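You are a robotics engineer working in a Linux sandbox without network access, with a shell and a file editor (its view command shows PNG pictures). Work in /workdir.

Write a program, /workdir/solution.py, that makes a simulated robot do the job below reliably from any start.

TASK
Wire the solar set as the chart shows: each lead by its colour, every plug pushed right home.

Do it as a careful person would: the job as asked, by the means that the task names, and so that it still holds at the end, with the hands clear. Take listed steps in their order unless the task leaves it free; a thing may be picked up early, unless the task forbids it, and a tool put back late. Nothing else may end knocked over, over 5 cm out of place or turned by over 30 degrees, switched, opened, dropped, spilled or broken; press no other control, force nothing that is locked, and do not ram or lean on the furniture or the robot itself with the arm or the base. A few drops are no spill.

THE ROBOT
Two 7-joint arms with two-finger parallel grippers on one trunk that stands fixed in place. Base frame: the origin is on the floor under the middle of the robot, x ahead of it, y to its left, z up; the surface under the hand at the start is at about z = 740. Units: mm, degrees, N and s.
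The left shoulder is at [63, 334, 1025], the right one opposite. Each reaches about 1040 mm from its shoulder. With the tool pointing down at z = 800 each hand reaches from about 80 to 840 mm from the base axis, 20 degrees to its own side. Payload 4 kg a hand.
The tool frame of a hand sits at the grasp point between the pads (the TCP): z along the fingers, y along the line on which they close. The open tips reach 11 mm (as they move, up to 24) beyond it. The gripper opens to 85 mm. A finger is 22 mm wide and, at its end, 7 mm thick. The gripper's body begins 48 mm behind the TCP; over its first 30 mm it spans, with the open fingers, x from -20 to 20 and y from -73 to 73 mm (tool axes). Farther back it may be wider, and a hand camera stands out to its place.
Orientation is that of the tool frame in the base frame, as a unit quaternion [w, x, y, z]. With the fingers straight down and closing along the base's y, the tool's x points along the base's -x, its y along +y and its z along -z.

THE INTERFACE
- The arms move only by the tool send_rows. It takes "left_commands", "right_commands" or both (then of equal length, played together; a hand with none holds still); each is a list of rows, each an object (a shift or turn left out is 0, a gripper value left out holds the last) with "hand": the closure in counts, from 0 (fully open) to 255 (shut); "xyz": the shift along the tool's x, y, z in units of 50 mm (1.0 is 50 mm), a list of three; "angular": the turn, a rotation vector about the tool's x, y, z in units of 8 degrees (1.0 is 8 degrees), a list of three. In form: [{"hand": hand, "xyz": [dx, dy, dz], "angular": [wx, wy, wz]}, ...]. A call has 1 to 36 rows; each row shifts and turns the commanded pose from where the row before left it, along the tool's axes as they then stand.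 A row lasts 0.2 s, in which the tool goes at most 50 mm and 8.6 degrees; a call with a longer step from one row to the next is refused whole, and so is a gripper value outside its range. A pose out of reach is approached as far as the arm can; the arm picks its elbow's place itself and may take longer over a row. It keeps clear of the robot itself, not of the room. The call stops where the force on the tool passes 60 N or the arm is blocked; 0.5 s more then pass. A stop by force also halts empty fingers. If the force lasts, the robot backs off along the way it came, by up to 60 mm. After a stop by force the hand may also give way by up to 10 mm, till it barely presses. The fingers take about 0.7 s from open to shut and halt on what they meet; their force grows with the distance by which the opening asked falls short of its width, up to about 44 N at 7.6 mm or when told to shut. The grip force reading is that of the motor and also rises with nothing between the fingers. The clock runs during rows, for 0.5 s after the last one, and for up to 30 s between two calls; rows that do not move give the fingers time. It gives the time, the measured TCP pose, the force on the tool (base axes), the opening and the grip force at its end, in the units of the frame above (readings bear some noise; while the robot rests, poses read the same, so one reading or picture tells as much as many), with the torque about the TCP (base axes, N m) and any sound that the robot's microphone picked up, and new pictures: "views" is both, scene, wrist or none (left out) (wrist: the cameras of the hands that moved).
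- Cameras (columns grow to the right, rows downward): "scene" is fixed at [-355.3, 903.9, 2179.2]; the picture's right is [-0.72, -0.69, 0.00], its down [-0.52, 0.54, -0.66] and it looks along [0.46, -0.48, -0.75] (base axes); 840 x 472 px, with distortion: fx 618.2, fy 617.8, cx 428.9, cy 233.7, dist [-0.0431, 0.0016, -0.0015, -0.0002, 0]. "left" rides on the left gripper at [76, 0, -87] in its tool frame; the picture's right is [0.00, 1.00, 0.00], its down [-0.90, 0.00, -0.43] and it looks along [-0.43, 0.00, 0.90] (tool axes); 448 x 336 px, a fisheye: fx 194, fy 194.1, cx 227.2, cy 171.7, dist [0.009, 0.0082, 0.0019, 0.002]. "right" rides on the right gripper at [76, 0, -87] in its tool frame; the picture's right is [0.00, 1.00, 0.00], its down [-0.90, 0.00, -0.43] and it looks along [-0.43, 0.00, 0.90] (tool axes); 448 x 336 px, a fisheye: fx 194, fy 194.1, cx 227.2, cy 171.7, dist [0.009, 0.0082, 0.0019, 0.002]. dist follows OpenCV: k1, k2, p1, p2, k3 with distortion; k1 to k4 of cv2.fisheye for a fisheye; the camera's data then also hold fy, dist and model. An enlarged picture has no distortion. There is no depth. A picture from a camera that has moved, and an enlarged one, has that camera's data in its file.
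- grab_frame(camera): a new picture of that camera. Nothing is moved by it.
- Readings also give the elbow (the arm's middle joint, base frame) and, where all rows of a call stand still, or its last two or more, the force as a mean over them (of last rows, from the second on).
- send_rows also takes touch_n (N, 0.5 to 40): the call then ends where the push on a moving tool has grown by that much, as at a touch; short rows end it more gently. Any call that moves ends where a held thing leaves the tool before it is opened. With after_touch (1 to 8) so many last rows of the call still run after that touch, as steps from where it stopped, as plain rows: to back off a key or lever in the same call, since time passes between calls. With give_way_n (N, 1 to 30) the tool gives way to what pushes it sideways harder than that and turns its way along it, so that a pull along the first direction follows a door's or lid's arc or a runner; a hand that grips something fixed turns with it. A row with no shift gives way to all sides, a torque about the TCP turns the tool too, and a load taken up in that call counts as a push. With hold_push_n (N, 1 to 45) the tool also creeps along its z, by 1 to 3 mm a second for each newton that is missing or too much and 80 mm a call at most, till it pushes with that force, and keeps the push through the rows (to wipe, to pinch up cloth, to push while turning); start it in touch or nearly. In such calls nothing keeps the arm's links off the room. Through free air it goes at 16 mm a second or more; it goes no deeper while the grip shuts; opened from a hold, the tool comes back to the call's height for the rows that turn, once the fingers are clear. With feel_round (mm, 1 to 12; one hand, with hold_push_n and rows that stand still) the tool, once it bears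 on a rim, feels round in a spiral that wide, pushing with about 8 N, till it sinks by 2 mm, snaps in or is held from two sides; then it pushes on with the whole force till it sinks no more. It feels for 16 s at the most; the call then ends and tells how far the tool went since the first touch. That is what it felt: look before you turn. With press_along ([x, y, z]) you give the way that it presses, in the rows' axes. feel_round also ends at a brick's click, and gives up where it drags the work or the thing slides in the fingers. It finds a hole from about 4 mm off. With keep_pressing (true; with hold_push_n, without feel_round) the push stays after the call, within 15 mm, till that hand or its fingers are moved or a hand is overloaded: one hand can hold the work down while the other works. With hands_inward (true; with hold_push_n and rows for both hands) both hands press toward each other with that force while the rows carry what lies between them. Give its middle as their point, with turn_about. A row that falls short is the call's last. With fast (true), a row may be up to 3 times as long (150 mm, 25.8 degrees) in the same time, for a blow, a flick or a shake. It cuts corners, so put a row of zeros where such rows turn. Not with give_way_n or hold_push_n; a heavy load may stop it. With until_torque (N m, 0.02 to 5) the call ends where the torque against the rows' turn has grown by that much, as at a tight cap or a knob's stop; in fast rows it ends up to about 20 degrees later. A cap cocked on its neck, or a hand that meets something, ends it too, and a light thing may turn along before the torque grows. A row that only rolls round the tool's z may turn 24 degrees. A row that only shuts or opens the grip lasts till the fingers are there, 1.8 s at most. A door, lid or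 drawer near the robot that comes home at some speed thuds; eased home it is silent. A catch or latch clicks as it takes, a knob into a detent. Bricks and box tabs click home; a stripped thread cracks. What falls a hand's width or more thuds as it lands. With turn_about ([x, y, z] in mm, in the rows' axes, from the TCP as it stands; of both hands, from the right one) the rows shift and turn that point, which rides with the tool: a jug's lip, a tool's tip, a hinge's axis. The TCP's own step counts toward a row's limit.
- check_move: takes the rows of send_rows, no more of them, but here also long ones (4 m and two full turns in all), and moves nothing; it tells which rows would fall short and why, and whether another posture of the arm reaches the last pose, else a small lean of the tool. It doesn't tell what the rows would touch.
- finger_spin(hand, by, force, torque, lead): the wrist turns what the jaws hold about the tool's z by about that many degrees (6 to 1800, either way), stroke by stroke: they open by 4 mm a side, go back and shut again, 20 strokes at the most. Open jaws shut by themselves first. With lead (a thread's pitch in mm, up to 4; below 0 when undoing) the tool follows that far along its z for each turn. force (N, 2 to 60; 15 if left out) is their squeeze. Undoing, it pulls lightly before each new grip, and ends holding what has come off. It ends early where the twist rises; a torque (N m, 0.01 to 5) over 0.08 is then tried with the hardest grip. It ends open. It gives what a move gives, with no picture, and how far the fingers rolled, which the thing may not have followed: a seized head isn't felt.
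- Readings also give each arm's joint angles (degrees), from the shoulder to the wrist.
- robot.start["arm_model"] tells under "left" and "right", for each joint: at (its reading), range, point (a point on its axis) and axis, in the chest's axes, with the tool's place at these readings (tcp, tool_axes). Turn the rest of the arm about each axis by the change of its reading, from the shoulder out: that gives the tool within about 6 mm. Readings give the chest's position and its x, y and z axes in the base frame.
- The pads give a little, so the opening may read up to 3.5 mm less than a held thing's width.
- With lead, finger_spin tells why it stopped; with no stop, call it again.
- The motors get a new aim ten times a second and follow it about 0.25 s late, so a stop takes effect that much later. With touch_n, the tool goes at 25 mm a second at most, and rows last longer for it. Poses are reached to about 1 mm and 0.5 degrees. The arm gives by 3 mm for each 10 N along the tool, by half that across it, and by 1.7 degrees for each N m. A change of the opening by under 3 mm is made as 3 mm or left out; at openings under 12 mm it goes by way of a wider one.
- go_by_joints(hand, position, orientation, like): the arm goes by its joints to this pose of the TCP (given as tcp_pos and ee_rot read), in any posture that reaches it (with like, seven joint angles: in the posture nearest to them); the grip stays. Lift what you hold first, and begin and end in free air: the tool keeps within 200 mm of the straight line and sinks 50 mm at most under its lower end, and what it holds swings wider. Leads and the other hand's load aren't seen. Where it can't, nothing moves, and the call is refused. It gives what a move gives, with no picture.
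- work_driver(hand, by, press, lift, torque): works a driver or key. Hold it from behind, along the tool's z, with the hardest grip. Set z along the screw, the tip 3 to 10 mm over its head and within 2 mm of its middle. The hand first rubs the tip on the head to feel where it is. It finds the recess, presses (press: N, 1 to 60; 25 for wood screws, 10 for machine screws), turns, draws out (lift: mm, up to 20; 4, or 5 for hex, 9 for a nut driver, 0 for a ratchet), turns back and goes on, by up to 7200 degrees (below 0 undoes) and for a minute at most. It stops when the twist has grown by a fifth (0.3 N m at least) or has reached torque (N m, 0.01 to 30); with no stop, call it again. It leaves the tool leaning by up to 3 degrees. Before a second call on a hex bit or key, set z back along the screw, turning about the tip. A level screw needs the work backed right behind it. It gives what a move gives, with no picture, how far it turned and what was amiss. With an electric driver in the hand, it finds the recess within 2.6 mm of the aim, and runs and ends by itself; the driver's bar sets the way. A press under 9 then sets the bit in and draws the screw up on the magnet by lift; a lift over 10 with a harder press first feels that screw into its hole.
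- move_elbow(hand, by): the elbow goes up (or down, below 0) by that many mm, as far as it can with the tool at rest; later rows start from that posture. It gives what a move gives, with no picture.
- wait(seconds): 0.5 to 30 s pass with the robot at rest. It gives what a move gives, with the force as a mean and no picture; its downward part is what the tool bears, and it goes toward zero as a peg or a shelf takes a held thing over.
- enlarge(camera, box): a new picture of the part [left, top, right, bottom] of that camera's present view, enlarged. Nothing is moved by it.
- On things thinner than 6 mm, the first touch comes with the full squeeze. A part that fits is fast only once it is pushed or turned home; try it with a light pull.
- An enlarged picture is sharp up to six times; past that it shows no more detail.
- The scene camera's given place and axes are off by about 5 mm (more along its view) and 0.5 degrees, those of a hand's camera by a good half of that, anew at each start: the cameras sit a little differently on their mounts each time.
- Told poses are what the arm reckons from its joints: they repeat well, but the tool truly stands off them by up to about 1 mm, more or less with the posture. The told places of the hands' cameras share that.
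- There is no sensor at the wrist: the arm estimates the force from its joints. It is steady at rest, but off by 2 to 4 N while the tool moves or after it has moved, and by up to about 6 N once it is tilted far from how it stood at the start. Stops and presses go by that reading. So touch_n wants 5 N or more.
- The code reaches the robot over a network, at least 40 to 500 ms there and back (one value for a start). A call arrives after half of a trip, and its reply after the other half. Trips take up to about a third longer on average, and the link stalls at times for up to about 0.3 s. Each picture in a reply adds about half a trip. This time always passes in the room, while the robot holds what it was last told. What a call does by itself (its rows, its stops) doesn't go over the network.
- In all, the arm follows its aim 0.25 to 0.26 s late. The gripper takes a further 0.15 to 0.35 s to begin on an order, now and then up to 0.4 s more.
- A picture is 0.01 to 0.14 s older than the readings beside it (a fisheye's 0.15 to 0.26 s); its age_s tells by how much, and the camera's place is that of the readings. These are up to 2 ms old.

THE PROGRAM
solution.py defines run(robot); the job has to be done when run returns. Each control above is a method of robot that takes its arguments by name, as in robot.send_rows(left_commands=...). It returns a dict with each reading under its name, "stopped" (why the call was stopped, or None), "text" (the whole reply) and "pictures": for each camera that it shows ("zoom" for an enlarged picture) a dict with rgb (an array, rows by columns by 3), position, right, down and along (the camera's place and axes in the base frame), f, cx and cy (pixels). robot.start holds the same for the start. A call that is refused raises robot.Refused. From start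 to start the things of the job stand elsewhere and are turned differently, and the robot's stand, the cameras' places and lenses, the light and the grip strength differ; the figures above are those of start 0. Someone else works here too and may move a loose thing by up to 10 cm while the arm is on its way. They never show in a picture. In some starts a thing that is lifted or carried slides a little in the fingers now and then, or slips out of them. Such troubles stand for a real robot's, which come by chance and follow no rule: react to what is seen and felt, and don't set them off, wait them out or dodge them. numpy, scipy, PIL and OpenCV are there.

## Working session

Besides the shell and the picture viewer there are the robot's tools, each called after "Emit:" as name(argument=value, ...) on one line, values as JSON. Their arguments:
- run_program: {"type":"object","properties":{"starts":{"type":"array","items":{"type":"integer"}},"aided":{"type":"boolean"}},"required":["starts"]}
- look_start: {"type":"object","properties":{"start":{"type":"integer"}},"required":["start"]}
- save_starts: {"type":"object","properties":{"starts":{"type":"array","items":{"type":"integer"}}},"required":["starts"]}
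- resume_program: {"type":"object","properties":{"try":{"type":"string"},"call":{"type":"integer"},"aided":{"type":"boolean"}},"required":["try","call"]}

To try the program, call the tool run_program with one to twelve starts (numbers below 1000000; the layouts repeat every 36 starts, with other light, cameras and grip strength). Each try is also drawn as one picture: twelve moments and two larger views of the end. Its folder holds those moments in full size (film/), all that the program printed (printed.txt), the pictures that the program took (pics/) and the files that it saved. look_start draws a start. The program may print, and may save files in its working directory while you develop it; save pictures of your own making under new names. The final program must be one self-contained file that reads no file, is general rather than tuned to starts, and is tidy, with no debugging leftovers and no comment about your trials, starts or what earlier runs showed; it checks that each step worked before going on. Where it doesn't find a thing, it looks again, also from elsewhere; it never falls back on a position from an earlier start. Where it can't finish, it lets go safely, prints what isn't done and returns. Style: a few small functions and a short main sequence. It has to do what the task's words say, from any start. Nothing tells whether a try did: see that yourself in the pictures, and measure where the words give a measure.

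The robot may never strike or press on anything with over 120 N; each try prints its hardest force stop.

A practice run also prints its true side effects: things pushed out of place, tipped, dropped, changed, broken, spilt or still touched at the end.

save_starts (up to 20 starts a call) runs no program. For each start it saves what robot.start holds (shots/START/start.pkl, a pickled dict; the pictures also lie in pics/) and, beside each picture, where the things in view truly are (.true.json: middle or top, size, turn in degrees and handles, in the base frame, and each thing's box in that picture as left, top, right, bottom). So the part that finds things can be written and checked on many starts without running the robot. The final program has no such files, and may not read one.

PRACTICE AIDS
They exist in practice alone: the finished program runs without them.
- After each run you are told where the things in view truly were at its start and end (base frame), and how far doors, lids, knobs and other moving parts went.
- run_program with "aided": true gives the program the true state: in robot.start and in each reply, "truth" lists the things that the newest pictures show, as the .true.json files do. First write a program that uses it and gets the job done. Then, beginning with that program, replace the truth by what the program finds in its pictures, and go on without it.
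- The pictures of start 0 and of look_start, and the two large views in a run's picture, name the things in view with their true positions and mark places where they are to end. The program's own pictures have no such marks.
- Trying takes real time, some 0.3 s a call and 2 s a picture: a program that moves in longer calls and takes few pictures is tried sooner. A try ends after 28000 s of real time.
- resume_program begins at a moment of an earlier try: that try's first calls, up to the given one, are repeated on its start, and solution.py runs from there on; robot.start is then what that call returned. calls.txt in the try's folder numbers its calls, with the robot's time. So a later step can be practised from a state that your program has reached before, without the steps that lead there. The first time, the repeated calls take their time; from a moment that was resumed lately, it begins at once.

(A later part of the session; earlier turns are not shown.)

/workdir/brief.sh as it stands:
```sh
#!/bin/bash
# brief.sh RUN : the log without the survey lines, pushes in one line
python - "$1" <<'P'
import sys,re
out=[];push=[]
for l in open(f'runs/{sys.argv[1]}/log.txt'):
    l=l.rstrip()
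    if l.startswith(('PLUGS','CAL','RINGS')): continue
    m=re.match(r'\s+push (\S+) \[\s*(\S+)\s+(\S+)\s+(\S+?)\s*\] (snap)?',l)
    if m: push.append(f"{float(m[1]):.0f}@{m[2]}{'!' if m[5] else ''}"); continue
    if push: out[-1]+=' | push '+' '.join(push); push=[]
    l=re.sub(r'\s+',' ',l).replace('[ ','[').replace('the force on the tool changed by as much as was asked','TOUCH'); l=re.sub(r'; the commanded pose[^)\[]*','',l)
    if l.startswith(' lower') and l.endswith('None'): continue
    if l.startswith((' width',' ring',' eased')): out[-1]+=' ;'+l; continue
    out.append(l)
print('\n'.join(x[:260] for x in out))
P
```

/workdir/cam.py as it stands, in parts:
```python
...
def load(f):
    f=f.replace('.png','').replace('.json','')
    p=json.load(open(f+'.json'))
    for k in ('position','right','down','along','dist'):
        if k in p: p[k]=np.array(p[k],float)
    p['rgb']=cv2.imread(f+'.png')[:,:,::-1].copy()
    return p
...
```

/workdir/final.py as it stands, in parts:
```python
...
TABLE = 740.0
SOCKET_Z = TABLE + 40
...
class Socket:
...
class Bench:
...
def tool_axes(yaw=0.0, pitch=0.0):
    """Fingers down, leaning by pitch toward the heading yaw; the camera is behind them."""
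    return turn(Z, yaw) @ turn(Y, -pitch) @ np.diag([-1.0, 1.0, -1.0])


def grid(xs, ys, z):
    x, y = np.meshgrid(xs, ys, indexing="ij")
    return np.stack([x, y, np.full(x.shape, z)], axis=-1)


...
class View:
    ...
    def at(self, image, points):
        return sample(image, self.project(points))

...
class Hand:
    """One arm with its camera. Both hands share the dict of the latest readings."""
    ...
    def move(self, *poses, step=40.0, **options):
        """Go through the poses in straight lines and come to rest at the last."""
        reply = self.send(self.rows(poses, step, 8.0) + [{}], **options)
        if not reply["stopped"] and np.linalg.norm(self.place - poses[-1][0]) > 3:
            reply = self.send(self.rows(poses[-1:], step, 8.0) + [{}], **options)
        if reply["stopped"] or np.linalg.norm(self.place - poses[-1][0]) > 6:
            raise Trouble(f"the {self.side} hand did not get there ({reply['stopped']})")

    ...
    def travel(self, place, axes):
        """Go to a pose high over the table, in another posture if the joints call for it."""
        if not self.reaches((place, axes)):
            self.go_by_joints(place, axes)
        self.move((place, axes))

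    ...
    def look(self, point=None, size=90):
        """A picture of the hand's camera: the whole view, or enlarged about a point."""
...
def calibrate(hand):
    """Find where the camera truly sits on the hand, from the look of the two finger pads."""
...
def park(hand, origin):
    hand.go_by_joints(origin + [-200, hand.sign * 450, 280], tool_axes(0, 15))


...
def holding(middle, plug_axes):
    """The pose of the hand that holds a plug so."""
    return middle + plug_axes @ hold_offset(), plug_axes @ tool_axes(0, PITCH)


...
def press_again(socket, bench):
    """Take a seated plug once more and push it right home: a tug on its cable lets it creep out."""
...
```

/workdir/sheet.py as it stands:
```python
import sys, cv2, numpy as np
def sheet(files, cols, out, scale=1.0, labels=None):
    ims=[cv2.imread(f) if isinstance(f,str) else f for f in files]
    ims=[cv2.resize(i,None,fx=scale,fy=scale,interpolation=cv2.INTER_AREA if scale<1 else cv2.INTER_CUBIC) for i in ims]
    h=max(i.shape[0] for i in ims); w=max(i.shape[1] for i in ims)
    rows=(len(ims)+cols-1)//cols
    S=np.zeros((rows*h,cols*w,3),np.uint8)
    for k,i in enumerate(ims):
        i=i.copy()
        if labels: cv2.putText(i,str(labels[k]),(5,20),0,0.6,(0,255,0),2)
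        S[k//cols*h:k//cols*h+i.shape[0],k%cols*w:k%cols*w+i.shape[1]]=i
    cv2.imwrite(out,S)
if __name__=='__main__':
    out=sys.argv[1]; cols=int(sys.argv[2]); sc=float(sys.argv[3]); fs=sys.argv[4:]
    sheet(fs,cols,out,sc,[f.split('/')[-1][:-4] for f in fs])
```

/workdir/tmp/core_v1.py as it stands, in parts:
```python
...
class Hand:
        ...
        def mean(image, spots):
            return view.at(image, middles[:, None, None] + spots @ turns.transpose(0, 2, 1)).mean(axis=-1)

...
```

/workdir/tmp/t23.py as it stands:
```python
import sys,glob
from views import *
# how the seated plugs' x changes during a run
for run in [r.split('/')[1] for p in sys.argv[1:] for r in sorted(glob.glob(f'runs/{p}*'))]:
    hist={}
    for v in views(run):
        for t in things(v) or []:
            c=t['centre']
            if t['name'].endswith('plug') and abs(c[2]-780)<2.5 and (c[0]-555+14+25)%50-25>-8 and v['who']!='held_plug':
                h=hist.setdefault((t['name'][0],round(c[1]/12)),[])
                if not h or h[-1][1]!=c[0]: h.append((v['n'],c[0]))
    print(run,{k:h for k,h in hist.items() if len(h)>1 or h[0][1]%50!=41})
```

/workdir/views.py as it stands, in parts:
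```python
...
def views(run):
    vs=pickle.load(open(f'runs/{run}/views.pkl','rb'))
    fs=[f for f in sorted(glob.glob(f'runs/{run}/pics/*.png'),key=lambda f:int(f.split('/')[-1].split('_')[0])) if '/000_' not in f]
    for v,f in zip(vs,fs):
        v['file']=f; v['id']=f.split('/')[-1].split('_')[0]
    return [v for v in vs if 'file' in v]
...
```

View /workdir/tmp/a.png

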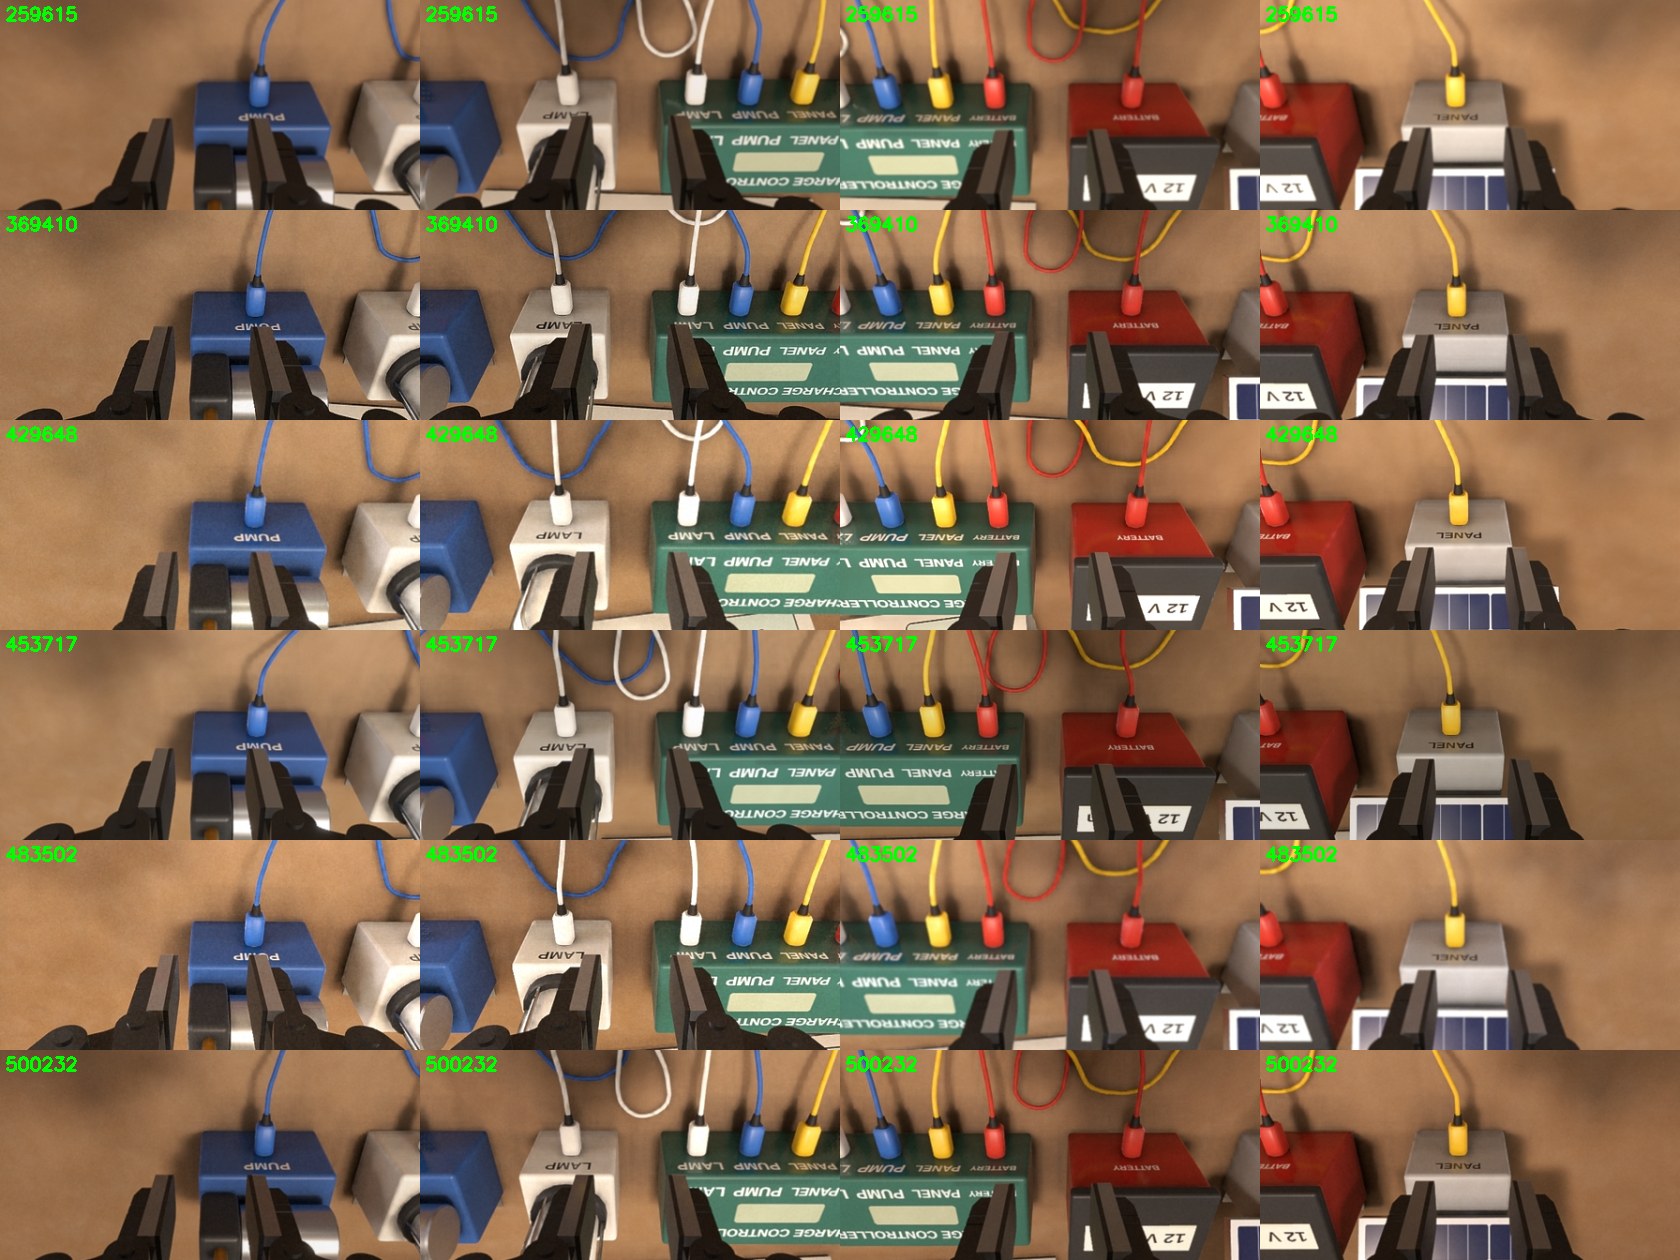

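View /workdir/tmp/b.png

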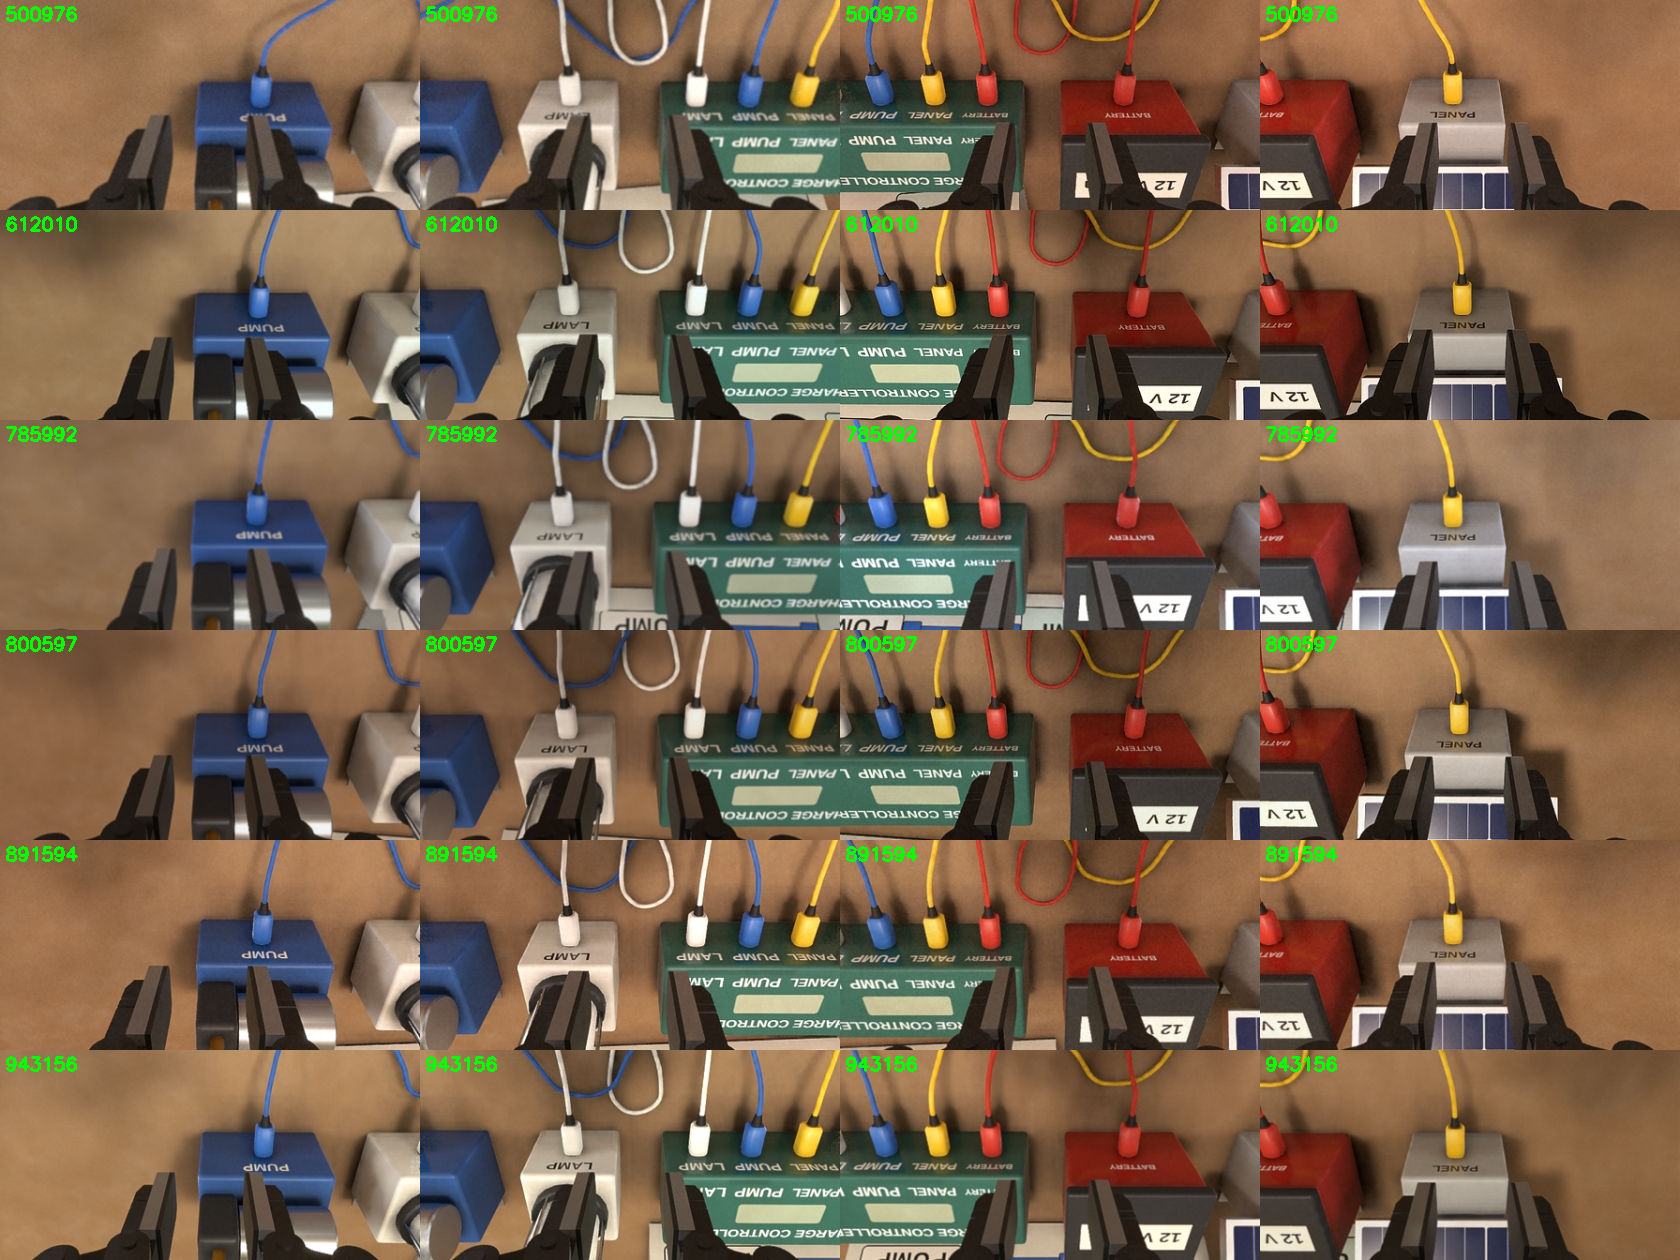

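```bash
cd /workdir && python - <<'P'
import pickle,json
v=pickle.load(open('runs/023_start107/views.pkl','rb'))
t=v[-1]['truth']; print(type(t)); 
ts=t['things'] if isinstance(t,dict) else t
for p in ts[:5]: print(p)
P
for r in 369410 943156; do echo == $r; awk '$4=="go_by_joints"||$4=="enlarge"{printf "%s:%s ", $1, substr($4,1,2)}' runs/024_start$r/calls.txt | tr ' ' '\n' | tail -26 | tr '\n' ' '; echo; done; python tmp/t23.py 021 2>&1 | cut -c1-260 || (cd tmp; python t23.py 021)
```

```text
<class 'list'>
{'name': 'yellow lead', 'centre': [608.0, 239.0, 751.0], 'corners': [[669.0, 410.0, 779.0], [573.0, 378.0, 750.0], [570.0, 106.0, 746.0], [669.0, 74.0, 779.0]], 'top_z': 779.0}
{'name': 'yellow plug', 'centre': [691.0, 410.0, 780.0], 'size': [16.0, 16.0, 48.0], 'yaw': -90.0, 'tilt': 91, 'foot_top_z': [772.0, 788.0]}
{'name': 'yellow plug', 'centre': [691.0, 74.0, 780.0], 'size': [16.0, 16.0, 48.0], 'yaw': -90.0, 'tilt': 91, 'foot_top_z': [771.0, 788.0]}
{'name': 'red lead', 'centre': [650.0, 80.0, 775.0], 'corners': [[649.0, 250.0, 774.0], [630.0, -55.0, 785.0], [646.0, -60.0, 779.0], [669.0, 245.0, 780.0]], 'top_z': 801.0}
{'name': 'red plug', 'centre': [691.0, 245.0, 780.0], 'size': [16.0, 16.0, 48.0], 'yaw': -90.0, 'tilt': 90, 'foot_top_z': [769.0, 791.0]}
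== 369410
488:go 495:go 502:go 506:en 510:en 523:go 530:go 537:go 542:en 548:en 550:en 565:go 578:go 591:go 604:go 617:go 630:go 643:go 656:go 669:go 672:en 675:en 676:go 679:en 682:en 683:go 
== 943156
455:go 462:go 469:go 473:en 477:en 490:go 497:go 504:go 509:en 515:en 517:en 533:go 546:go 559:go 572:go 585:go 598:go 611:go 624:go 637:go 640:en 643:en 644:go 647:en 650:en 651:go 
021_start18 {('w', -10): [(374, 640.0), (644, 641.0)]}
021_start19 {('r', 6): [(723, 690.0)]}
021_start23 {}
021_start24 {}
021_start25 {}
021_start26 {('b', -36): [(186, 691.0), (655, 690.0)]}
021_start27 {}
021_start28 {('y', 26): [(70, 690.0), (681, 691.0)], ('y', -2): [(111, 690.0), (681, 691.0)], ('b', -32): [(187, 690.0), (681, 691.0)]}
021_start29 {('b', 2): [(261, 690.0), (567, 691.0)]}
021_start3 {}
021_start30 {}
021_start31 {}
```

```bash
cd /workdir && grep -A9 "^PRESS" runs/022_start9050/log.txt | head -44; ./brief.sh 022_start9050 | grep -o "push .*!.*" | head -8
```

```text
PRESS left BATTERY CONTROLLER 1084.6 call 633
   width 15.6
      push 7.4 [ 0.2 -0.1  0.2]  
      push 14.3 [0.4 0.  0.4]  
      push 22.5 [0.5 0.  0.5]  
      eased [ 1.5 -0.6 -0.1] [0.3 0.1 0. ]
PRESS left PANEL CONTROLLER 1107.2 call 646
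   width 15.6
      push 8.4 [ 0.2 -0.1  0.2]  
      push 14.2 [ 1.  -0.3  0.4]  
      push 21.1 [ 1.3 -0.4  0.7]  
      eased [ 5.4 -1.7 -1.7] [ 0.8 -0.2  0.2]
PRESS left PUMP CONTROLLER 1130.7 call 659
   width 15.6
      push 7.3 [0.1 0.  0.2]  
      push 15.7 [ 0.3 -0.1  0.4]  
      push 24.2 [ 0.5 -0.2  0.4]  
      eased [ 4.1 -1.3 -1.8] [0.3 0.1 0. ]
PRESS left LAMP CONTROLLER 1154.9 call 672
   width 15.6
      push 5.9 [ 0.1 -0.1  0.1]  
      push 13.6 [ 0.3 -0.4  0.3]  
      push 21.5 [ 0.4 -0.4  0.3]  
      eased [ 2.  -0.3  0.7] [ 0.2 -0.2 -0.2]
PRESS left BATTERY BATTERY 1179.3 call 685
   width 15.6
      push 8.8 [0.1 0.  0.2]  
      push 17.3 [0.2 0.  0.3]  
      push 23.2 [0.4 0.  0.3]  
      eased [ 2.1  0.4 -0.6] [ 0.1  0.  -0.1]
PRESS right PUMP PUMP 1200.7 call 698
   width 15.6
      push 8.5 [0.1 0.1 0.1]  
      push 14.6 [0.2 0.2 0.2]  
      push 24.1 [0.6 0.3 0. ]  
      eased [ 2.3 -0.3 -0.7] [ 0.2  0.2 -0.4]
PRESS left PANEL PANEL 1220.2 call 711
   width 15.6
      push 10.5 [ 0.1 -0.1  0.2]  
      push 17.2 [0.2 0.  0.3]  
      push 24.5 [0.5 0.  0.2]  
      eased [ 4.  -1.5 -1.4] [ 0.2  0.1 -0.2]
PRESS right LAMP LAMP 1240.0 call 724
   width 15.6
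push 14.8 [8. -0.8 -0.1] | push 16@11.8!
push 9.6 [10.3 0.1 -0.2] | push 12@13.9!
push 8.8 [12.6 0.6 -0.3] | push 11@15.5!
push 17.5 [11.3 -0.4 -1. ] | push 17@15.3!
push 15.6 [11.8 0.9 0.2] | push 20@14.1!
push 14.4 [9.6 -0.4 -0.8] | push 16@13.4!
push 19.6 [10.2 -0.6 0. ] | push 20@14.1!
push 18.5 [10.7 -0.4 0. ] | push 17@14.5!
```

```bash
cd /workdir && cat > measure.py <<'P'


# ---- dev: measure the gaps at the end of a try ----
class _R:
    def __init__(self, robot):
        self._r, self.Refused = robot, robot.Refused
        self.start = dict(robot.start)
        pics = {s: robot.grab_frame(camera=s)["pictures"][s] for s in ("left", "right")}
        self.start["pictures"] = pics
        self.start["arm_model"] = {s: {"point": [None, [63, g * 334, 0]]} for s, g in (("left", 1), ("right", -1))}
        self.start.setdefault("chest position", [0, 0, 1025])
        self.last = None
    def __getattr__(self, name):
        f = getattr(self._r, name)
        def call(**k):
            self.last = f(**k); return self.last
        return call

def _plugs(robot):
    t = robot.last.get("truth") or []
    return [(p["name"][0], *p["centre"], p["tilt"], p["yaw"]) for p in t if p["name"].endswith("plug")]

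def _gaps(hand, face, ys, tag):
    axes = tool_axes(-90, 0)
    for name, y in ys:
        position = np.array([face - 2, y + 25, TABLE + 205])
        place = position - axes @ hand.mount
        if name == ys[0][0]:
            hand.travel(place + [-100, 0, 120], axes)
        hand.move((place, axes), step=20)
        view = hand.look(np.array([face - 8, y, SOCKET_Z]), 64)
        cv2.imwrite(f"gap_{tag}_{name}.png", view.data["rgb"][..., ::-1])
        pts = grid(np.arange(face - 42, face + 10, 0.1), np.arange(y - 14, y + 14, 0.1), SOCKET_Z + 4)
        cv2.imwrite(f"flat_{tag}_{name}.png", view.at(view.data["rgb"], pts)[..., ::-1])
    hand.move((hand.place + [-100, 0, 120], axes))
    hand.look(); print(tag, _plugs(hand.robot))

def run(robot):
    robot = _R(robot)
    readings = dict(robot.start)
    left = Hand(robot, "left", readings)
    calibrate(left)
    face, yc = 705.0, 50.0
    ys = [("red", yc + 72), ("yellow", yc + 24), ("blue", yc - 24)]
    bench = Bench(np.array([face, yc, TABLE]), [])
    _gaps(left, face, ys, "end")
    park(left, bench.origin)
    socket = Socket("BATTERY", "CONTROLLER", np.array([face, yc + 72, SOCKET_Z]))
    socket.filled = left, holding(socket.place - 14 * X, np.eye(3))
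    press_again(socket, bench)
    _gaps(left, face, ys, "pressed")
P
cat final.py measure.py > solution.py; python -c "import solution"
```

```text
(no output)
```

Emit:
resume_program(try="024_start369410", call=683, aided=true)

```text
start 369410: the program crashed; ended at 1222 s after 13 calls; force stops 0; side effects: none; picture: runs/025_start369410/film.png
truly, at the start (base frame, mm): yellow lead middle [512.0, -73.0, 743.0]; yellow plug middle [573.0, 20.0, 748.0], turned -75.0 degrees; yellow plug middle [611.0, -125.0, 748.0], turned -75.0 degrees; red lead middle [551.0, -326.0, 743.0]; red plug middle [647.0, -268.0, 748.0], turned -101.0 degrees; red plug middle [618.0, -415.0, 748.0], turned -101.0 degrees; white lead middle [543.0, 410.0, 743.0]; white plug middle [621.0, 490.0, 748.0], turned -87.0 degrees; white plug middle [630.0, 340.0, 748.0], turned -87.0 degrees; blue lead middle [553.0, 107.0, 743.0]; blue plug middle [618.0, 199.0, 748.0], turned -77.0 degrees; blue plug middle [651.0, 52.0, 748.0], turned -77.0 degrees
truly, at the end (base frame, mm): yellow lead middle [616.0, 238.0, 750.0]; yellow plug middle [691.0, 410.0, 780.0], turned -90.0 degrees; yellow plug middle [691.0, 74.0, 780.0], turned -90.0 degrees; red lead middle [612.0, 179.0, 754.0]; red plug middle [691.0, 245.0, 780.0], turned -89.0 degrees; red plug middle [690.0, 122.0, 780.0], turned -90.0 degrees; white lead middle [597.0, -61.0, 763.0]; white plug middle [691.0, -22.0, 780.0], turned -90.0 degrees; white plug middle [691.0, -135.0, 780.0], turned -90.0 degrees; blue lead middle [614.0, -135.0, 752.0]; blue plug middle [691.0, 26.0, 780.0], turned -89.0 degrees; blue plug middle [691.0, -285.0, 780.0], turned -90.0 degrees; wiring chart middle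 [987.0, 23.0, 873.0], turned -96.0 degrees
Traceback (most recent call last):
  File "solution.py", line 969, in run
    _gaps(left, face, ys, "end")
    ~~~~~^^^^^^^^^^^^^^^^^^^^^^^
  File "solution.py", line 953, in _gaps
    hand.move((place, axes), step=20)
    ~~~~~~~~~^^^^^^^^^^^^^^^^^^^^^^^^
  File "solution.py", line 308, in move
    raise Trouble(f"the {self.side} hand did not get there ({reply['stopped']})")
<run_path>.Trouble: the left hand did not get there (None)
```

```bash
cd /workdir; ls runs/025_start369410; tail -14 runs/025_start369410/calls.txt; cp solution.py tmp/measure_solution.py
```

```text
calls.txt
film
film.png
flat_end_red.png
flat_end_yellow.png
gap_end_red.png
gap_end_yellow.png
pics
printed.txt
solution.py
683 1201.3 s go_by_joints
684 1201.5 s grab_frame
685 1201.7 s grab_frame
686 1202.8 s send_rows
687 1202.9 s enlarge
688 1203.6 s check_move
689 1212.9 s go_by_joints
690 1213.9 s send_rows
691 1216.5 s send_rows
692 1216.6 s enlarge
693 1218.2 s send_rows
694 1218.3 s enlarge
695 1220.3 s send_rows
696 1221.5 s send_rows
```

View /workdir/runs/025_start369410/flat_end_red.png

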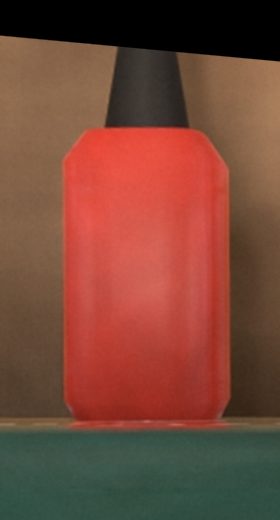

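```bash
cd /workdir && cp final.py solution.py && md5sum solution.py runs/024_start369410/solution.py && python - <<'P'
import cv2,numpy as np
from sheet import sheet
d='runs/025_start369410/'
ims=[cv2.imread(d+f'flat_end_{c}.png') for c in ('red','yellow')]
for c,i in zip(('red','yellow'),ims):
    g=i[:,115:175].astype(float).mean(axis=1)
    step=np.linalg.norm(g[2:]-g[:-2],axis=1)
    back=100+step[100:160].argmax()+1
    side=i[:,10:40].astype(float).mean(axis=1); s=np.linalg.norm(side[2:]-side[:-2],axis=1)
    face=400+s[400:450].argmax()+1
    print(c,'back of body',back/10,'housing edge',face/10,'stands out',(face-back)/10,'mm')
sheet(ims,2,'tmp/a.png',2.0,['red (690)','yellow (691)'])
P
```

```text
82fcd592866c21ee80e0df1178e9a7b3  solution.py
82fcd592866c21ee80e0df1178e9a7b3  runs/024_start369410/solution.py
red back of body 12.7 housing edge 41.8 stands out 29.1 mm
yellow back of body 12.8 housing edge 42.3 stands out 29.5 mm
```

View /workdir/tmp/a.png

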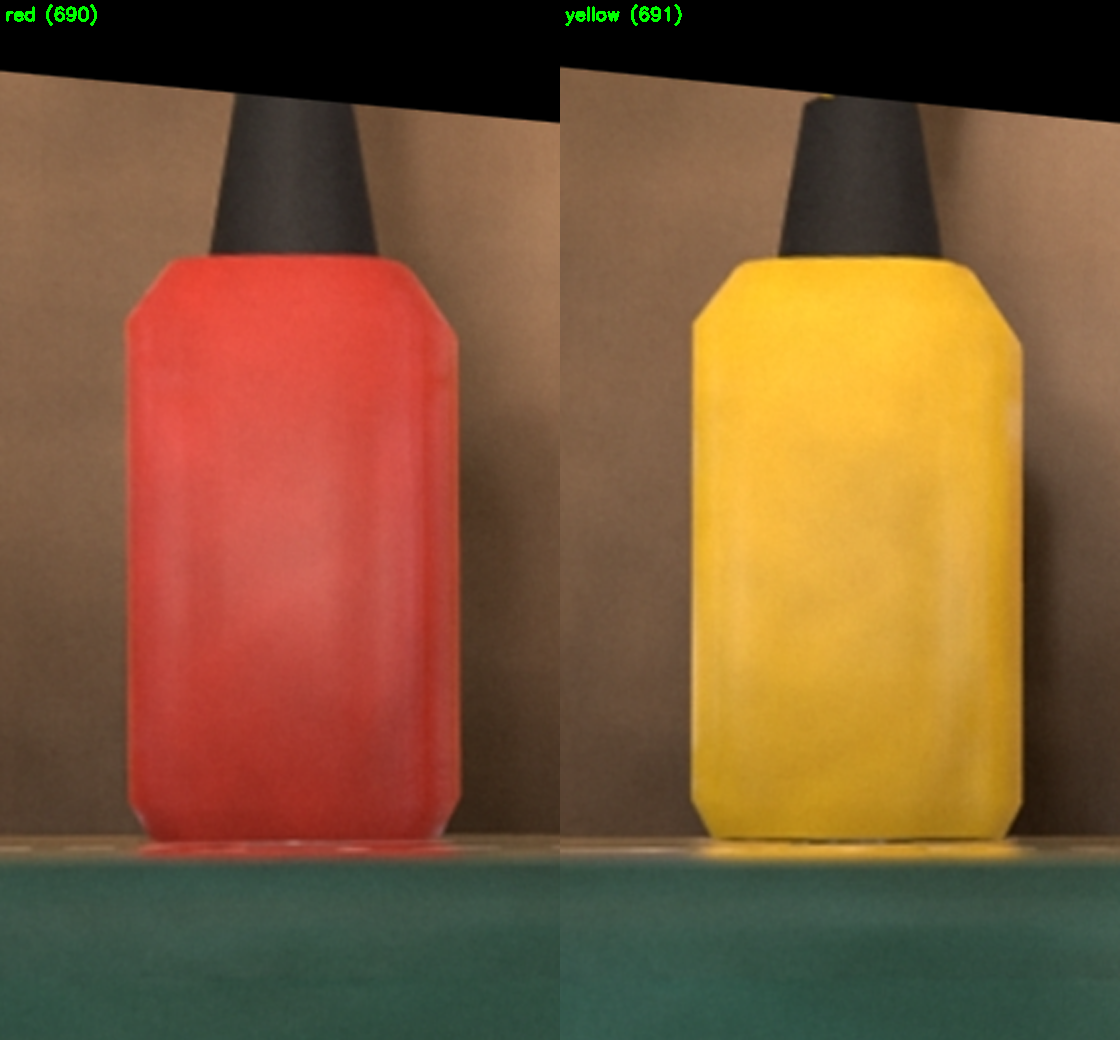

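```bash
cd /workdir && python - <<'P'
import glob,cv2,numpy as np
from sheet import sheet
def charts(prefix,out):
    fs=[];ls=[]
    for r in sorted(glob.glob(f'runs/{prefix}_*')):
        f=sorted(glob.glob(r+'/pics/*_left.png'))[1]; g=sorted(glob.glob(r+'/pics/*_right.png'))[1]
        s=cv2.imread(r+'/pics/000_scene.png')
        fs.append(s[40:400,140:700]); ls.append(r.split('start')[1])
    sheet(fs,3,out,1.0,ls)
charts('024','tmp/a.png')
P
```

```text
(no output)
```

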